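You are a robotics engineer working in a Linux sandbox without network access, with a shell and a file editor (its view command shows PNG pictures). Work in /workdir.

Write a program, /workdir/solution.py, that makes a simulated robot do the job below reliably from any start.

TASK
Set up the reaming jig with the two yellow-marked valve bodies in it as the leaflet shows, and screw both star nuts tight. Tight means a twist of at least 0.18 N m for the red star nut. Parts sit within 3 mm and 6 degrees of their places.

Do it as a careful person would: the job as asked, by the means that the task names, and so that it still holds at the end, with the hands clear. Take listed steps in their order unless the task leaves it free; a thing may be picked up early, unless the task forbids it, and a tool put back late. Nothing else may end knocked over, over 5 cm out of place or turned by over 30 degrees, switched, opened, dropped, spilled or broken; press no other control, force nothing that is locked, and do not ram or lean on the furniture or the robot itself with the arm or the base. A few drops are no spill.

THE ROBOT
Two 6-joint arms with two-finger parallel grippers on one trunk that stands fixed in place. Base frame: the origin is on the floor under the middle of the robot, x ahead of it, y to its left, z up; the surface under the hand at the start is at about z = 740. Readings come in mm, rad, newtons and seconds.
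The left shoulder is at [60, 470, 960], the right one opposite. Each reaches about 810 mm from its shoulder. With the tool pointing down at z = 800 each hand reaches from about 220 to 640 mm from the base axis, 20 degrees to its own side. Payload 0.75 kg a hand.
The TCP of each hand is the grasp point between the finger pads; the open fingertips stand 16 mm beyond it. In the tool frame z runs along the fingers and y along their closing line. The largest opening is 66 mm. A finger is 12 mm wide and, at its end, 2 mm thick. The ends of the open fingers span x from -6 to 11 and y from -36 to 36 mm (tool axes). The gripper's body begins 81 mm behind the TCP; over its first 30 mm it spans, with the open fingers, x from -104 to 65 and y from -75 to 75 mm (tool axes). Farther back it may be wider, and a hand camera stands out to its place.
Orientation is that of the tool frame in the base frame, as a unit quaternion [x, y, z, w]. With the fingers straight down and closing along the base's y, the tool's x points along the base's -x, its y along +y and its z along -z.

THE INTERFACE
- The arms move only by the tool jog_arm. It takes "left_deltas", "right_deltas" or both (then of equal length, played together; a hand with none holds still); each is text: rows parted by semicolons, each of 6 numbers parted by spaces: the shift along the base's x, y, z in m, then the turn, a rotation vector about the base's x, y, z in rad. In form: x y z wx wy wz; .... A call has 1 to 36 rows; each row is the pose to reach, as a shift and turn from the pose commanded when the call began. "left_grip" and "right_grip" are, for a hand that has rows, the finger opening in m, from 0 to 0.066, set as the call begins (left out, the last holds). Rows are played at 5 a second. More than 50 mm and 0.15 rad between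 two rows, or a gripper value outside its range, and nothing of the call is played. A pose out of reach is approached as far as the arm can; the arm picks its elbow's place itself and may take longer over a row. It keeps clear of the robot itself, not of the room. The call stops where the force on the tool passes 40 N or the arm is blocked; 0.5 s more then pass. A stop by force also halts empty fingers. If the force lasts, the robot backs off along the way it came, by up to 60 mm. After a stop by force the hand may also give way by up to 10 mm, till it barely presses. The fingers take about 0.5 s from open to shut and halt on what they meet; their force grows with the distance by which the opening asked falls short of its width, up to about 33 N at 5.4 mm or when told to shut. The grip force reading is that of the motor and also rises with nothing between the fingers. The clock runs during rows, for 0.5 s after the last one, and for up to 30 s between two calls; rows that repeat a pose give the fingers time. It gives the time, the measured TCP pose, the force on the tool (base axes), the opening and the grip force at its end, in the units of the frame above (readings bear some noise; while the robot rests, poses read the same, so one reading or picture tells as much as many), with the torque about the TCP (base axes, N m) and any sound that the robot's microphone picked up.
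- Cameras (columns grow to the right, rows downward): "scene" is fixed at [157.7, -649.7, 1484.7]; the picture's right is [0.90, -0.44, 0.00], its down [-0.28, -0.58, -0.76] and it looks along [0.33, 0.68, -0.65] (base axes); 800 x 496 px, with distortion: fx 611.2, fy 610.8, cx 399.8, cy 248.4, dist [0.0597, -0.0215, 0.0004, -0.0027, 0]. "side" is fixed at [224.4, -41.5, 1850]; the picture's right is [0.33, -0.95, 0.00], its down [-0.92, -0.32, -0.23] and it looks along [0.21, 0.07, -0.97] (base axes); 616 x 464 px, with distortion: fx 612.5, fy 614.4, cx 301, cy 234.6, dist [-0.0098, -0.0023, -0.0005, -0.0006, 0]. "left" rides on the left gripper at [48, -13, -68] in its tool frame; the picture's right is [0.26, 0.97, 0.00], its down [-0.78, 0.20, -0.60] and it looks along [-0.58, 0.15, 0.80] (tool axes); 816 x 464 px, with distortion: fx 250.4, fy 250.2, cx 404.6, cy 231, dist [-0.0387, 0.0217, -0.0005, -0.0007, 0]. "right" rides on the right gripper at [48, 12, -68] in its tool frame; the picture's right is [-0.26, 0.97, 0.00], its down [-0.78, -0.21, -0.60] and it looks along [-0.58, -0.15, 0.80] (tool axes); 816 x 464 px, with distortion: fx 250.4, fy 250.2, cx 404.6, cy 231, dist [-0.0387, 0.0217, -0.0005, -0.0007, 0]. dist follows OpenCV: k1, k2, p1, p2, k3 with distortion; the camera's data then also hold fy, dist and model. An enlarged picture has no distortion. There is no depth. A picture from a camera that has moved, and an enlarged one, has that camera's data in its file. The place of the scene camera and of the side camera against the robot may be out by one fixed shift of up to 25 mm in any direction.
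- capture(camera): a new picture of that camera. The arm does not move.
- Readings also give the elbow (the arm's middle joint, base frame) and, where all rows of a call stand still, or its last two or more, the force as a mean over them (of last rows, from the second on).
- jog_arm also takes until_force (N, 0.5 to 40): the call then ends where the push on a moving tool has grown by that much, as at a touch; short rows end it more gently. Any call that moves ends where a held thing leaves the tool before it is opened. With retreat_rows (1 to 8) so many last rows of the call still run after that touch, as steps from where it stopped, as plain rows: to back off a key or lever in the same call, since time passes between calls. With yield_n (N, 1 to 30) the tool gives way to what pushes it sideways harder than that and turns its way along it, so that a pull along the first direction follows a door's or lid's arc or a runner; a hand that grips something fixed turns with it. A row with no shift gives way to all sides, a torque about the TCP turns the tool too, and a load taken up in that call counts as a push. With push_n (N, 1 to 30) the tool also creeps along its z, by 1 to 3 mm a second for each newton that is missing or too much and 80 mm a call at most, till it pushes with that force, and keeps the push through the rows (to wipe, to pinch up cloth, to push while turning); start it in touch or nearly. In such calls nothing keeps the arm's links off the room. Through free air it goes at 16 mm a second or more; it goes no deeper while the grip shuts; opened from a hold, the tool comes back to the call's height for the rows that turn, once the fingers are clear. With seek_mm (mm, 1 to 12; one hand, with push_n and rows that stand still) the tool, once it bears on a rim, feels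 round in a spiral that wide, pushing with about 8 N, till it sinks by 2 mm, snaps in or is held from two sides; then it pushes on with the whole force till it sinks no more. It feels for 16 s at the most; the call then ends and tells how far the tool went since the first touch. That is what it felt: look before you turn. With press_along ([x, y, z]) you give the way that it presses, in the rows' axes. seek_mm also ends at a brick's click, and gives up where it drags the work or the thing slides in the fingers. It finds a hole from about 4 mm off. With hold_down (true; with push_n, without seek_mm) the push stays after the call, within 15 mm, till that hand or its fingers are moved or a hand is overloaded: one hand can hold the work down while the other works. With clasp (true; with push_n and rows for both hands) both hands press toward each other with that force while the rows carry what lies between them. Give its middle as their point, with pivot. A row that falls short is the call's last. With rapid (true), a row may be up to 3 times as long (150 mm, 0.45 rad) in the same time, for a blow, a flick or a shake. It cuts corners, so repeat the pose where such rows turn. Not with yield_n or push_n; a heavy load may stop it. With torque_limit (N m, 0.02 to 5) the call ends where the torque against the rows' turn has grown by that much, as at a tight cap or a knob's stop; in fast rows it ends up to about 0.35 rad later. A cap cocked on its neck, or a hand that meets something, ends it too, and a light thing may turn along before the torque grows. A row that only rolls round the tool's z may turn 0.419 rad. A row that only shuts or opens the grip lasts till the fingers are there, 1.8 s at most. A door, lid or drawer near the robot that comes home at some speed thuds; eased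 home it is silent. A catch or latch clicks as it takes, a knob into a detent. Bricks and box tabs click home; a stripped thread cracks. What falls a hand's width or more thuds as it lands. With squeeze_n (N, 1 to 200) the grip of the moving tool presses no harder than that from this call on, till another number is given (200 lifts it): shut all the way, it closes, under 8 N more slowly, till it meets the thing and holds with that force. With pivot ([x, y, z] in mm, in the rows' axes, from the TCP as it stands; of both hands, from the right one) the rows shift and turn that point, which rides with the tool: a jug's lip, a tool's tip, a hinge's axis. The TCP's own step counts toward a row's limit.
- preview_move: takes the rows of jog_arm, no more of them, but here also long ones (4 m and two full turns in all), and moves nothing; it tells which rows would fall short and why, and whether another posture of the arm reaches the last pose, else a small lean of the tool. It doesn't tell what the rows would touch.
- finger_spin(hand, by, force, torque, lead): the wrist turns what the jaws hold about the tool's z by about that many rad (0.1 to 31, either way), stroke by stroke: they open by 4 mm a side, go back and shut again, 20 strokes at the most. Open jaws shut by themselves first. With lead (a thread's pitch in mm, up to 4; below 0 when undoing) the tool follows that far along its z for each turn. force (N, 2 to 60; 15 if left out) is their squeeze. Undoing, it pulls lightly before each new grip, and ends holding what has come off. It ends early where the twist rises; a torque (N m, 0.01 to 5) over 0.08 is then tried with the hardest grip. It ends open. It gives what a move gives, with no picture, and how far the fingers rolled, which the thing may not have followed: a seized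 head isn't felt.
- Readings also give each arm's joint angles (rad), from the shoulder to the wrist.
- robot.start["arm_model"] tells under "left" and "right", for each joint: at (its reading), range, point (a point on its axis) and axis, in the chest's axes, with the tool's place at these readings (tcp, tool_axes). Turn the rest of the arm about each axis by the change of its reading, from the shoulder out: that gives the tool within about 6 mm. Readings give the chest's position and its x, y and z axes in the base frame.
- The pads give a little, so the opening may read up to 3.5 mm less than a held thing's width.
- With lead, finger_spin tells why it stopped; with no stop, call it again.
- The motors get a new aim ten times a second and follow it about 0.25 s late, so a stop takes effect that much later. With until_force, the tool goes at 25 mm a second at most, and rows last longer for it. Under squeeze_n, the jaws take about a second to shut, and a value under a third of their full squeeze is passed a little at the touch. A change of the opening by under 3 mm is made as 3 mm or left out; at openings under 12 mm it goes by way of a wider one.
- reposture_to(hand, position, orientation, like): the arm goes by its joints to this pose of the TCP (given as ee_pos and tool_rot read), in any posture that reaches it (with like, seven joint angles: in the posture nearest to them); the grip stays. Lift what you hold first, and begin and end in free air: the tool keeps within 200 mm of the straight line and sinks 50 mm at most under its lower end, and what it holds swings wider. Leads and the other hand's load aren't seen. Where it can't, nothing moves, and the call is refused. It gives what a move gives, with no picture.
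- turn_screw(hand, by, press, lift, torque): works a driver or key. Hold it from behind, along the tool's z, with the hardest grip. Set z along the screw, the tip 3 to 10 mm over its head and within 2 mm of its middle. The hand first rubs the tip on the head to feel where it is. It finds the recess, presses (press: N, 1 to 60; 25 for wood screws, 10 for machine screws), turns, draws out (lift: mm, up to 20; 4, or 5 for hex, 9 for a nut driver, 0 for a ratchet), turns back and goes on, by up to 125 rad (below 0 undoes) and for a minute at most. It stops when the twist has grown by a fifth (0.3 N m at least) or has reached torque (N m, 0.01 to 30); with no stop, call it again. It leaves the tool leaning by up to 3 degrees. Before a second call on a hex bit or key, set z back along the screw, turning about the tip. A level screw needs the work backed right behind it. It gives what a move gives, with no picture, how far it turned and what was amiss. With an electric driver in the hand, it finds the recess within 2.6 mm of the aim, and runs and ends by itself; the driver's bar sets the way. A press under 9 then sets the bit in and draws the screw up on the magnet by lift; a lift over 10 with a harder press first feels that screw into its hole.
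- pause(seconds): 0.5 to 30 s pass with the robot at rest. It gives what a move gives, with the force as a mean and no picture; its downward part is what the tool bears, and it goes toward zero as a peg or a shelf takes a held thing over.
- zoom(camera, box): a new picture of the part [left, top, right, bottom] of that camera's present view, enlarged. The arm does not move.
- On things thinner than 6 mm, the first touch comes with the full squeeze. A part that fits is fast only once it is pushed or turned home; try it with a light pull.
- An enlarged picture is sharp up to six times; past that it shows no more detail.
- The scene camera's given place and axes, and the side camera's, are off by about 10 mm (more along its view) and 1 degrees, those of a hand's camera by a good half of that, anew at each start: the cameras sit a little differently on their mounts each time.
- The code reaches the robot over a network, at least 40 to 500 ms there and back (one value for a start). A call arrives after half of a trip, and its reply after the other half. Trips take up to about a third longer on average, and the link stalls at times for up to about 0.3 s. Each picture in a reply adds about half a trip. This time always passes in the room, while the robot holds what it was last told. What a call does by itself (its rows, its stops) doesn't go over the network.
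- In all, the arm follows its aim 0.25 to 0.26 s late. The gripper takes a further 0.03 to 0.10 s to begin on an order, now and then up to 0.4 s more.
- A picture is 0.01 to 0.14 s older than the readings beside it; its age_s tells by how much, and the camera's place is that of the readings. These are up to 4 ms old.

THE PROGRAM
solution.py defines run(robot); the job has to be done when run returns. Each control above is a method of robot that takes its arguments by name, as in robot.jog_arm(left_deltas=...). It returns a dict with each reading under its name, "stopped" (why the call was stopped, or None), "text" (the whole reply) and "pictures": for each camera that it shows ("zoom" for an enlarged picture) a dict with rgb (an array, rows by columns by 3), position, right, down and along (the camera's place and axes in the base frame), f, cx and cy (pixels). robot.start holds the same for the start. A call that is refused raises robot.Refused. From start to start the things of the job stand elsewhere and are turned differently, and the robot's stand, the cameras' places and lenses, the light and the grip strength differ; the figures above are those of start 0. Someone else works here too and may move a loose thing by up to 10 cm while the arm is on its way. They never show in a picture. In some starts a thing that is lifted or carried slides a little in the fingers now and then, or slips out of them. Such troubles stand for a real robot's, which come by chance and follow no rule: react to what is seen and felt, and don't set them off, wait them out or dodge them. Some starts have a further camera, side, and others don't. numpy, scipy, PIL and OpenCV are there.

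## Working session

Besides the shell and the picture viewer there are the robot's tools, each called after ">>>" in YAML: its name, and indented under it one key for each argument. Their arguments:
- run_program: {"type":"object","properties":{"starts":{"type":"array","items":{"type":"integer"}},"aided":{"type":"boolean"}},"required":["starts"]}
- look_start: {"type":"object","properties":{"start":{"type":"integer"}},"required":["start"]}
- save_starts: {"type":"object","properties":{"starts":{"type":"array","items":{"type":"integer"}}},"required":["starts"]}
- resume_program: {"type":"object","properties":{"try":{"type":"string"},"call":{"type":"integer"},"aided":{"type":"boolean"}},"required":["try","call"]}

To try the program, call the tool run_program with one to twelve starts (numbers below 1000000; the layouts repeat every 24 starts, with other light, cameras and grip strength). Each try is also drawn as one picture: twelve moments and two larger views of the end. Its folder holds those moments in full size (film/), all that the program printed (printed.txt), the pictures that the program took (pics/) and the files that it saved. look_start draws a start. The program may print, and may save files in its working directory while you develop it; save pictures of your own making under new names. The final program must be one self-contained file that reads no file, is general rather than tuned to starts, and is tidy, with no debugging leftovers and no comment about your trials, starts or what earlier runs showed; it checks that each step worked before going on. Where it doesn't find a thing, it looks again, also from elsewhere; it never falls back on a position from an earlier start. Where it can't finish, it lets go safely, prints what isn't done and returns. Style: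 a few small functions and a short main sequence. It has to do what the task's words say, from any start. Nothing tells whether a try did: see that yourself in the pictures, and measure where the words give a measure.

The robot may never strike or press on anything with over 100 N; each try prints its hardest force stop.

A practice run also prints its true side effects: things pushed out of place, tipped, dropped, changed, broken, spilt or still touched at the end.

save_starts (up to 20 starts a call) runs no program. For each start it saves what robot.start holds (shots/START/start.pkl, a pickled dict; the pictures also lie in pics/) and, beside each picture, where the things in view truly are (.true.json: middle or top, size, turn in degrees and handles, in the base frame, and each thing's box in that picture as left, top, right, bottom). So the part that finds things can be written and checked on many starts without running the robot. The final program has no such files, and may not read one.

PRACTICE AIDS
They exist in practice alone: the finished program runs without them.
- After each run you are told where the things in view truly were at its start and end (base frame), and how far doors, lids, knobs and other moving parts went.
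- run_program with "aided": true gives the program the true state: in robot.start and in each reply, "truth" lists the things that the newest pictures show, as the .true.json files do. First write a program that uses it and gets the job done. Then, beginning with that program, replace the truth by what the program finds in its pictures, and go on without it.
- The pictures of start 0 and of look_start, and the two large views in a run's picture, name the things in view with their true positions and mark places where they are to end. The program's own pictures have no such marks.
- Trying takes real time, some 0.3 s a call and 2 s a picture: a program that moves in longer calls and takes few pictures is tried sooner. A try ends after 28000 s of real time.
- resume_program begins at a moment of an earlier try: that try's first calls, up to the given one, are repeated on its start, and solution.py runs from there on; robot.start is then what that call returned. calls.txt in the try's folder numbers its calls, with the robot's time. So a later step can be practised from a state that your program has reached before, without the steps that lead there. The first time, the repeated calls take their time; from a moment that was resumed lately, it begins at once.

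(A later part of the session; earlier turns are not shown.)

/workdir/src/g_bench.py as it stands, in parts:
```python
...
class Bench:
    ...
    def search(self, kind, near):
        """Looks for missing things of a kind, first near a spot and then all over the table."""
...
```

```bash
cd /workdir; cat > lg.py <<'E'
import sys,glob,re
# lg.py run [from [to]] : compact log; only moves with something odd unless a range is given
run=sys.argv[1]; a=int(sys.argv[2]) if len(sys.argv)>2 else 0; b=int(sys.argv[3]) if len(sys.argv)>3 else 1e9; full=len(sys.argv)>2
for d in sorted(glob.glob('/workdir/runs/%s*'%run)):
    lines=['']; 
    for l in open(d+'/log.txt'):
        w=l.split()
        if not w: continue
        if not w[0].isdigit(): lines[-1]+=' !'+l.strip()[:150]; continue
        n=int(w[0])
        if not a<=n<=b or len(w)<3: continue
        k=w[2]; r=' '.join(w[3:])
        if k=='MOVE':
            m=re.search(r'(relay|\[.*?\]) <.*?> (left|right) (\d+) (\S+) .* t(\S+)>$',r); lines.append('%d %s %s %s%s c%s t%s:'%(n,{'vee':'vee','washer':'wash'}.get(w[3],w[4][:4]),m[1].replace('.0',''),m[2][0],m[3],m[4][:-1],m[5][:-2]))
        elif k=='in': v=re.findall(r'-?[\d.]+',r); lines[-1]+=' H%s(%s,%s,p%s)'%(v[0].lstrip('0'),v[1],v[3],v[5])
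        elif k=='lower': v=re.findall(r'\[(.*?)\]',r); lines[-1]+=' L%d[%s]'%(len(v),v[-1])
        elif k=='seat': lines[-1]+=' S'+r[1:]
        elif k=='NOTE' and w[3]=='screw': lines.append('%d screw %s t%s r%s'%(n,w[4][0],w[5][:-3],w[6][:-3]))
        elif k=='NOTE' and w[3] in('sunk','DONE','end'): lines[-1]+=' '+r+(' %ss'%w[1] if w[3]=='end' else '')
        elif k in('TROUBLE','gone','NOTE'): lines[-1]+=' !%d %s'%(n,r.replace('the ','')[:60] if k!='gone' else 'gone '+r[:9])
        elif k not in('cal','settle','new','locate','gripped','direct','jig','left','right','stroke'): lines[-1]+=' !'+l.strip()[:200]
    print('==',d.split('/')[-1],len(lines)-1,'moves')
    for l in lines:
        if l and (full or '!' in l or l.count(' L')>1 or l.count(' S')>1 or 'screw' in l): print(l)
E
python lg.py 022
```

```text
== 022_start12 25 moves
32 vee relay l14 c0.6 t0: !35 gone vee block !35 vee block has gone
135 vee [77 10] r30 c1.8 t16: !147 stopped in row 5 (right hand): held thing left tool; command !147 lost <474.8 -131.1 776.5 y-178.5 t0.2>
354 vee [77 10] r30 c1.6 t16: !365 stopped in row 5 (right hand): held thing left tool; command !365 lost <370.8 2.8 761.7 y134.9 t0.8>
463 vee [77 10] r30 c1.6 t16: H.77(-0.2,-1.9,p2.0) L4[-1.7 -1.8 -25.5] H.82(-0.8,1.1,p0.4) L4[-2.9 -2.8 -24.3] H.76(0.0,-0.3,p-0.3) L5[-1.8 -3.0 -24.1] H.79(-0.2,-0.8,p-0.1) L4[-3.0 -0.8 -24.6] H.82(-0.0,-0.7,p0.5) L4[-3.3 -1.0 -23.9] H.80(-0.8,-3.3,p1.0) L6[-1.5 -0.6 -18.2] H.74(-1.5,-7.2,p0.7) L4[1.2 -1.2 -24.9] H.74(0.0,-0.1,p-0.0) L4[-0.8 0.8 -25.2] H.75(-0.0,0.0,p0.2) L4[-3.3 1.0 -25.5] H.75(-0.0,-0.0,p-0.1) L4[-3.7 -0.6 -25.5] H.75(-0.0,0.0,p-0.0) L4[-2.8 -3.2 -25.5] H.73(-0.0,-0.0,p-0.1) !534 stopped in row 2 (right hand): force on tool passed its limi H.65(-0.6,0.4,p-2.1) L3[-0.5 -0.4 1.0]
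639 vee [77 10] r30 c1.7 t16: H.85(1.1,0.9,p1.7) L4[-1.5 -1.5 -24.6] H.85(-0.2,0.3,p0.1) L4[-2.6 -1.9 -24.4] H.80(0.0,-0.1,p0.1) L4[-1.0 -2.2 -24.3] H.80(-0.0,-0.0,p0.1) L4[-2.7 -1.0 -24.0] H.80(-0.0,-0.4,p-0.0) L4[-3.7 -1.4 -24.3] H.82(-0.1,-0.2,p1.0) L4[-2.3 -2.8 -23.9] H.82(-0.3,-1.1,p1.1) L23[-0.4 -1.2 -12.0] H.50(-4.4,-12.1,p0.4) L4[-1.5 1.1 -24.3] H.76(0.4,-1.0,p-0.8) L4[-3.6 0.4 -25.4] H.74(-0.0,0.0,p0.2) L4[-4.1 -1.4 -25.0] H.72(-0.0,0.0,p0.1) !725 stopped in row 3 (right hand): force on tool passed its limi H.73(-0.7,0.5,p-1.9) L3[-0.3 1.0 0.8]
832 vee [77 10] r30 c1.6 t16: H.78(0.4,-1.8,p2.0) L4[-1.0 -2.5 -25.9] H.83(-0.5,0.8,p-0.4) L4[-2.2 -2.4 -25.2] H.83(-0.1,0.1,p-0.0) L4[-0.9 -2.9 -24.4] H.81(-0.0,-0.4,p-0.1) L5[-2.7 -1.6 -23.3] H.76(-0.6,-2.4,p-0.2) L4[-3.5 -1.7 -25.2] H.79(-0.0,-0.3,p-0.3) L8[-1.1 -1.3 -19.5] H.73(-0.9,-6.3,p0.4) L4[1.8 -1.5 -25.1] H.78(0.1,-0.2,p-0.3) L4[0.2 -0.0 -25.1] !891 stopped in row 2 (right hand): force on tool passed its limi H.72(-0.7,0.4,p-2.6) L3[-0.3 -1.3 0.6]
996 vee [77 10] r30 c1.7 t16: H.87(0.1,-1.4,p1.6) L4[-2.1 -1.1 -25.4] H.82(-0.2,0.3,p0.5) L4[-1.8 -1.3 -25.1] H.79(0.0,-0.3,p-0.2) L4[-1.5 -1.8 -24.7] H.82(-0.2,-0.1,p-0.3) L5[-3.5 -1.0 -21.9] H.75(-1.2,-3.7,p-0.3) L4[-3.3 -1.9 -24.9] H.74(-0.6,-3.8,p0.7) L4[-1.7 -3.1 -24.9] H.79(0.0,-0.2,p-0.2) L4[0.5 -2.1 -25.1] H.82(0.0,-0.1,p-0.4) L4[-1.0 -0.4 -25.3] H.80(0.0,-0.0,p-0.2) L4[-3.7 -0.3 -25.5] !1056 stopped in row 2 (right hand): force on tool passed its limi H.74(-0.7,0.4,p-2.4) L3[-0.6 -1.1 0.6]
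1163 vee [77 10] r30 c1.7 t16: H.80(-0.0,-2.1,p2.3) L4[-1.5 -2.0 -25.9] H.82(-0.7,0.9,p-0.3) L4[-1.3 -1.0 -24.8] H.81(0.1,-0.4,p0.0) L4[-1.9 -2.9 -24.8] H.80(-0.2,-0.2,p0.3) L4[-3.9 -1.5 -24.8] H.75(-0.5,-2.7,p0.6) L4[-4.8 -1.7 -24.7] H.77(-0.1,-0.3,p-0.1) L9[-3.6 0.1 -18.3] H.71(-1.0,-7.0,p1.0) L4[-0.6 -0.8 -24.5] H.75(0.1,-0.4,p0.5) L4[-2.4 0.6 -24.8] H.75(-0.1,-0.0,p0.2) L4[-4.8 0.9 -25.0] H.76(-0.1,0.0,p-0.3) L4[-5.3 -0.2 -24.9] H.73(-0.0,-0.3,p0.4) L4[-3.2 -2.5 -25.2] H.75(-0.0,-0.0,p-0.0) L4[-1.1 -2.3 -25.0] !1239 vee block does not go in H.69(-0.8,0.8,p-2.0) L3[1.4 -2.5 0.3]
1343 vee [77 10] r30 c1.6 t16: H.86(0.0,-0.5,p1.7) L4[-2.8 -0.6 -23.9] H.83(-0.0,-0.1,p0.1) L4[-2.9 -1.1 -24.6] H.86(-0.0,0.1,p0.1) L4[-2.0 -1.8 -24.0] H.79(-0.0,0.0,p0.1) L6[-4.0 -1.3 -22.6] H.74(-1.5,-5.2,p1.0) L5[-4.5 -1.5 -22.0] H.77(-0.0,-1.2,p1.6) L4[-3.1 -1.4 -24.2] H.73(-0.2,-0.5,p1.2) L7[-0.9 -0.7 -16.7] H.66(-2.5,-8.2,p0.9) L4[-1.9 -0.1 -25.0] H.76(0.0,-0.2,p-0.3) L4[-4.3 0.1 -25.3] H.75(0.0,-0.0,p0.0) L4[-5.4 -1.6 -25.8] H.74(0.0,-0.0,p-0.1) L4[-3.6 -3.2 -25.7] H.75(-0.0,-0.0,p0.2) L4[-1.1 -3.8 -25.2] !1422 vee block does not go in H.75(-0.7,0.4,p-1.8) L4[-2.4 0.3 0.1]
1527 vee [77 10] r30 c1.7 t16: H.83(-1.5,0.1,p1.5) L4[-2.7 -0.5 -24.5] H.80(0.1,-0.3,p0.2) L4[-3.5 -1.4 -24.8] H.81(-0.0,-0.3,p-0.0) L4[-2.7 -2.3 -24.5] H.76(-0.2,-0.4,p-0.2) L4[-4.3 -0.7 -24.4] H.78(-0.1,-0.1,p0.1) L4[-5.5 -1.4 -24.3] H.78(-0.6,-2.2,p0.5) L4[-3.7 -2.0 -24.3] H.72(-1.6,-7.0,p0.1) L5[-0.6 -2.4 -23.4] H.77(-0.4,-1.1,p1.0) L4[-2.4 -0.5 -24.7] H.73(-0.0,-0.2,p0.1) L4[-5.0 -0.2 -24.9] H.74(-0.0,-0.1,p-0.2) L4[-5.5 -1.4 -25.3] H.73(-0.0,-0.2,p0.8) L4[-3.8 -3.6 -25.2] H.76(-0.1,0.0,p0.0) L4[-1.3 -3.9 -25.0] !1601 vee block does not go in H.71(-0.9,0.6,p-2.2) L3[0.0 -2.0 0.3]
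1703 vee [77 10] r30 c1.7 t16: H.80(0.1,-0.9,p1.5) L4[-1.1 -1.6 -25.3] H.82(0.0,-0.2,p-0.2) L4[-2.3 -2.1 -24.9] H.79(-0.1,-0.3,p-0.5) L4[-1.2 -2.7 -24.9] H.79(0.1,-0.4,p-0.7) L4[-3.1 -1.8 -25.1] H.78(-0.1,-0.3,p-0.9) L4[-2.6 -1.6 -25.2] H.80(-0.5,-1.0,p-4.2) L5[-1.5 -1.6 -20.2] H.81(-1.4,-4.8,p0.3) L5[-1.1 -2.4 -24.0] H.82(-0.0,-0.5,p-0.1) L4[-2.9 -0.1 -23.7] H.82(-0.0,-0.3,p0.1) L4[-6.0 -0.4 -23.8] H.79(0.1,-0.4,p-0.2) L4[-5.8 -0.6 -24.3] H.85(0.0,-0.6,p-0.1) L4[-4.4 -2.8 -24.6] H.87(-0.0,-0.1,p-0.1) L4[-1.9 -3.3 -24.2] !1779 vee block does not go in H.69(-0.6,0.1,p-3.1) L3[1.1 -2.9 0.6]
1883 vee [77 10] r30 c1.7 t16: H.88(-0.2,-0.7,p1.7) L4[-2.3 -0.9 -24.6] H.83(0.1,-0.3,p-0.2) L4[-2.8 -1.4 -25.2] H.84(-0.0,-0.3,p0.0) L4[-1.9 -2.3 -24.8] H.84(-0.1,-0.1,p-0.0) L4[-3.6 -0.7 -25.0] H.82(-0.3,-1.0,p-0.3) L4[-3.0 -0.8 -25.2] H.82(0.0,-0.3,p0.6) L4[-1.5 -2.5 -24.7] H.79(-0.3,-0.5,p1.2) L7[-0.7 -2.7 -17.6] H.70(-2.1,-7.5,p-0.5) L4[-2.3 -0.9 -25.1] !1937 stopped in row 2 (right hand): force on tool passed its limi H.70(-0.6,0.2,p-2.6) L3[-0.4 -0.1 1.1]
2042 vee [77 10] r30 c1.6 t16: H.85(-1.4,-0.8,p1.6) L4[-2.7 -1.9 -24.6] H.82(-0.0,-0.1,p0.1) L4[-2.4 -1.8 -25.0] H.80(0.1,-0.2,p0.1) L4[-1.5 -2.2 -24.3] H.80(-0.1,0.0,p0.1) L4[-3.5 -0.9 -24.1] H.80(-0.0,-0.2,p-0.1) L4[-4.3 -1.9 -24.2] H.80(0.0,-0.4,p0.7) L4[-2.6 -3.4 -24.8] H.80(0.0,-0.2,p0.4) L4[-0.7 -2.5 -24.5] H.69(-2.2,-8.5,p1.8) L6[-1.1 0.0 -21.7] H.72(-1.5,-3.0,p0.5) L4[-3.9 0.8 -25.3] H.75(-0.0,-0.1,p-0.1) L4[-4.6 -1.8 -25.4] H.73(-0.0,-0.0,p-0.1) L4[-2.6 -3.3 -25.1] H.72(0.1,-0.1,p-0.0) L4[-0.7 -4.2 -25.3] !2116 vee block does not go in H.70(-0.6,2.3,p-4.4) L3[1.1 0.0 0.9]
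2220 vee [77 10] r30 c1.6 t16: H.74(0.1,-1.7,p2.1) L4[-2.0 -1.5 -26.1] H.83(-0.8,1.3,p-0.3) L4[-2.6 -2.0 -25.0] H.79(-0.1,-0.5,p0.2) L4[-2.0 -2.3 -24.4] H.81(-0.3,-1.0,p-0.0) L9[-3.0 -1.1 -15.9] H.72(-2.5,-9.5,p-0.4) L5[-1.8 -1.3 -24.1] H.81(-0.4,-1.2,p-0.8) L4[-0.3 -2.9 -25.2] !2265 stopped in row 2 (right hand): force on tool passed its limi H.71(-0.9,0.5,p-2.4) L4[1.7 2.7 0.0]
2373 vee [77 10] r30 c1.6 t16: H.85(0.2,-0.9,p1.6) L4[-1.0 -2.1 -24.4] H.88(0.0,-0.1,p0.1) L4[-1.6 -2.6 -24.0] H.86(-0.0,-0.3,p0.1) L4[-0.7 -2.6 -24.7] H.82(0.2,-0.4,p0.1) L4[-2.7 -2.0 -24.6] H.75(-1.2,-3.8,p0.6) L4[-3.1 -1.8 -24.9] H.74(-1.1,-3.9,p0.5) L5[-1.7 -2.7 -23.1] H.75(-0.7,-1.8,p0.5) L4[-0.1 -2.4 -24.8] H.74(-0.0,-0.3,p-0.2) L4[-2.1 -1.2 -25.0] H.78(-0.1,-0.0,p-0.1) L4[-4.8 -0.7 -25.2] H.76(-0.0,0.0,p0.0) L4[-4.8 -1.8 -25.6] H.77(0.1,-0.1,p-0.0) L4[-3.2 -3.6 -25.4] H.77(0.0,-0.0,p0.1) L4[-0.7 -4.2 -25.1] !2450 vee block does not go in H.69(-0.6,0.3,p-2.4) L3[1.7 -2.3 0.4]
2552 vee [77 10] r30 c1.7 t16: !2564 stopped in row 5 (right hand): held thing left tool; command !2564 lost <389.1 -10.7 831.2 y118.4 t2.3>
2769 vee [77 10] r30 c1.7 t16: H.88(-0.3,-1.0,p2.1) L4[-2.0 -1.4 -24.6] H.85(-0.3,0.4,p0.1) L4[-2.0 -2.1 -24.6] H.85(-0.0,-0.3,p-0.0) L4[-1.0 -2.6 -24.3] H.83(-0.0,-0.2,p0.2) L4[-3.0 -1.5 -24.4] H.80(-0.0,-0.3,p0.1) L4[-3.9 -2.0 -25.0] H.79(0.0,-0.5,p0.6) L8[-1.1 -1.2 -13.4] H.67(-2.6,-11.5,p0.8) L4[0.9 -2.8 -25.1] H.73(-0.0,-0.2,p-0.3) L4[-0.5 -0.4 -25.3] H.72(0.0,0.0,p0.2) L4[-3.4 -0.5 -25.4] H.74(-0.1,-0.0,p-0.4) L4[-3.3 -1.6 -25.8] H.77(0.1,-0.1,p0.2) L4[-1.6 -3.9 -25.6] H.75(-0.0,0.0,p0.2) L4[0.4 -4.1 -25.5] !2846 vee block does not go in H.80(-0.8,0.4,p-1.9) L3[-0.3 0.0 0.5]
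2950 vee [77 10] r30 c1.9 t16: H.86(-0.0,1.1,p-0.5) L4[-1.9 -2.3 -24.1] H.87(-0.0,-0.2,p0.1) L4[-1.7 -2.3 -24.3] H.84(0.0,-0.3,p0.4) L4[-0.9 -2.6 -24.1] H.81(-0.1,-0.3,p0.4) L4[-2.6 -0.9 -24.1] H.74(-0.9,-3.3,p0.9) L4[-3.3 -0.8 -24.6] H.81(0.0,-0.7,p1.2) L7[-1.5 -1.2 -17.6] H.69(-1.5,-7.9,p0.5) L4[1.3 -1.4 -25.1] H.74(0.0,-0.1,p0.0) !3003 stopped in row 3 (right hand): force on tool passed its limi !3003 FAILED stopped in row 3 (right hand): force on tool passed i H.77(-0.6,0.2,p-2.4) L3[-0.4 -1.4 0.3] end 4470s
== 022_start3 7 moves
69 vee [77 10] r14 c4.5 t45: !74 vee block does not show
142 vee [-23 10] l14 c1.3 t30: H.88(-0.1,0.6,p1.4) L10[-0.3 -0.2 0.8] !165 gone guide bus S.94 [-0.3 -0.0 -1.3] 2.03 !165 no way to bring a vee block to its seat !165 no way to bring a vee block to its seat !165 no way to bring a vee block to its seat !165 no way to bring a vee block to its seat !165 no way to bring a vee block to its seat !165 no way to bring a vee block to its seat !165 no way to bring a vee block to its seat !165 no way to bring a vee block to its seat !165 no way to bring a vee block to its seat !165 no way to bring a vee block to its seat !165 no way to bring a vee block to its seat !165 no way to bring a vee block to its seat !165 no way to bring a vee block to its seat !165 no way to bring a vee block to its seat !165 no way to bring a vee block to its seat !165 no way to bring a vee block to its seat !165 no way to bring a vee block to its seat !165 FAILED no way to bring a vee block to its seat end 309s
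== 022_start5 8 moves
48 vee [-77 10] l14 c6.0 t45: !52 gone vee block !52 vee block has gone
163 vee [-50 -17] l30 c3.1 t30: H.90(0.0,-0.9,p0.4) L7[0.1 0.4 0.1] S.87 [1.1 0.8 1.3] 3.61 !183 no way to bring a vee block to its seat !183 no way to bring a vee block to its seat !183 no way to bring a vee block to its seat !183 no way to bring a vee block to its seat !183 no way to bring a vee block to its seat !183 no way to bring a vee block to its seat !183 no way to bring a vee block to its seat !183 no way to bring a vee block to its seat !183 no way to bring a vee block to its seat !183 no way to bring a vee block to its seat !183 no way to bring a vee block to its seat !183 no way to bring a vee block to its seat !183 no way to bring a vee block to its seat !183 no way to bring a vee block to its seat !183 no way to bring a vee block to its seat !183 no way to bring a vee block to its seat !183 no way to bring a vee block to its seat !183 FAILED no way to bring a vee block to its seat end 400s
== 022_start8 11 moves
32 vee [77 10] l14 c6.0 t45: !43 gone guide bus H.89(-1.6,2.7,p0.1) L7[-0.3 -0.1 0.9] S.93 [-0.2 -0.1 -0.7] 0.93
72 vee [50 -17] l30 c2.5 t23: H.90(-0.5,0.3,p0.2) L16[-1.6 1.4 -4.5] H.94(-0.1,0.1,p1.3) L8[-1.1 0.7 1.1] S.95 [-1.0 0.2 -0.5] 2.11
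192 body relay l27 c8.3 t45: !203 stopped in row 5 (left hand): arm was blocked; commanded pos !207 stopped in row 4 (left hand): force on tool passed its limit H.63(0.6,1.2,p-6.7) L6[-1.7 1.4 -0.1]
274 body [50 10] l27 c1.3 t30: H.91(0.6,-0.9,p-0.2) L10[-1.0 2.0 -0.8] S.90 [0.7 0.8 0.8] 0.38 !300 no way to bring a valve body to its seat !300 no way to bring a valve body to its seat !300 no way to bring a valve body to its seat !300 no way to bring a valve body to its seat !300 no way to bring a valve body to its seat !300 no way to bring a valve body to its seat !300 no way to bring a valve body to its seat !300 no way to bring a valve body to its seat !300 no way to bring a valve body to its seat !300 no way to bring a valve body to its seat !300 FAILED no way to bring a valve body to its seat end 621s
```

```bash
cd /workdir; ls; wc -l src/*.py; cat solution.py; cat devrun.py; cat devlog.py
```

```text
__pycache__
aims.py
b8.pkl
cal_all.pkl
col1.py
dev.py
dev_solution.py
devlog.py
devrun.py
dims.py
dims2.py
ex1.py
fing0.py
fing1.py
fric.py
fric2.py
fric3.py
fric4.py
fric5.py
hull.py
hull12.pkl
hull5.pkl
kin.py
layouts.pkl
layouts.py
lg.py
m.py
meas1.py
meas2.py
meas3.py
meas4.py
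meas5.py
mm.py
mont.py
mont2.py
mounts.pkl
pics
rec.py
resume.txt
runs
shots
solution.py
src
src_015
start0
t1.py
t10.py
t11.py
t12.py
t2.py
t3.py
t4.py
t5.py
t6.py
t7.py
t8.py
t9.py
t_arm.py
t_bench.py
t_plan.py
t_see.py
tl.py
view
vis.py
  282 src/a_geo.py
  161 src/b_models.py
  201 src/c_arm.py
  170 src/d_see.py
   90 src/f_plan.py
  194 src/g_bench.py
  412 src/h_work.py
 1510 total
import sys; sys.path[:0]=['/workdir','/workdir/src']
from devrun import *
def run(robot):
    robot,bench=begin(robot)
    try:
        if bench is None: bench=Bench(robot)
        else: bench.survey=lambda:None
        try: job(bench); log('NOTE DONE')
        except Trouble as e: log('NOTE FAILED',e)
        withdraw(bench); log('NOTE end')
    except Exception: log(traceback.format_exc()[-500:])
import sys,os,pickle,copyreg,traceback,json; sys.path[:0]=['/workdir','/workdir/src']
from h_work import *
from rec import Recorder
import b_models
KINDS={k.name:k for k in vars(b_models).values() if isinstance(k,Kind)}
def kind_of(n): return KINDS[n]
copyreg.pickle(Kind,lambda k:(kind_of,(k.name,)))
def snap(view,bench,tag,extra=(),without=None):
    im=view.rgb[:,:,::-1].copy(); J=getattr(view,'jig',None)
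    ts=[(Thing(JIG,bench.jig.place if J is None else J),(0,255,255))]+[(t,(255,0,255)) for t in [*bench.things,*bench.carried(view),*extra] if t is not without]
    al=in_view(view,[t for t,_ in ts])
    for k,(t,c) in enumerate(ts):
        T=al[k+1][1]; P,_=view.visible(t.kind.shape,T,al[:k+1]+al[k+2:])
        for u in view.pixels(apply(T,P)): cv2.circle(im,(int(u[0]*16),int(u[1]*16)),5,c,-1,cv2.LINE_AA,4)
    cv2.imwrite('s%04d_%s.jpg'%(dev.robot.n,tag),im[::-1,::-1],[1,92])
dev.snap=snap
def save(bench):
    bench.__dict__.pop('survey',None)
    rs=[a.robot for a in bench.arms]
    for a in bench.arms: a.robot=None
    pickle.dump(bench,open('b%04d.pkl'%dev.robot.n,'wb'))
    for a,r in zip(bench.arms,rs): a.robot=r
dev.save=save
def loadb(path,robot=None):
    b=pickle.load(open(path,'rb'))
    for a,o in zip(b.arms,b.arms[::-1]):
        a.robot=robot; a.partner=o
        if not hasattr(a,'adrift'): a.adrift=True; a.slack=a.slack*0
    b.arms=tuple(b.arms)
    for t in b.things:
        if not hasattr(t,'sunk'): t.sunk=0.
        if t.seat is not None: t.seat=min(t.kind.seats,key=lambda s:norm(s-t.seat))
    return b
def begin(robot):
    robot=dev.robot=Recorder(robot); dev.f=open('log.txt','w')
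    if robot.start['t']>0:
        run,n,*m=open('/workdir/resume.txt').read().split(); robot.n=int((m or [n])[0])
        b=loadb('/workdir/runs/%s/b%04d.pkl'%(run,int(n)),robot)
        for a in b.arms if m else (): a.read(robot.start); a.aim=a.q-a.give(a.q)[0]; a.adrift=True
        return robot,b
    return robot,None
dev.nuts=lambda: [(t['centre'],t['yaw']) for t in dev.robot.truth or [] if 'nut' in t['name']]
import numpy as np,time
class dev: f=None; robot=None; quiet=False; snap=save=lambda *a:None
def log(*a):
    def fmt(x):
        if isinstance(x,np.ndarray):
            if x.shape==(4,4): return '<%.1f %.1f %.1f y%.1f t%.1f>'%(*x[:3,3],np.degrees(np.arctan2(x[1,0],x[0,0])),np.degrees(np.arccos(min(1,abs(x[2,2])))))
            return '['+' '.join('%.1f'%v for v in x.ravel())+']'
        return '%.2f'%x if isinstance(x,float) else str(x)
    if dev.quiet: return
    r=dev.robot; print(('%4d %5.0f'%(r.n,r.t) if r else ''),*map(fmt,a),file=dev.f,flush=True)
```

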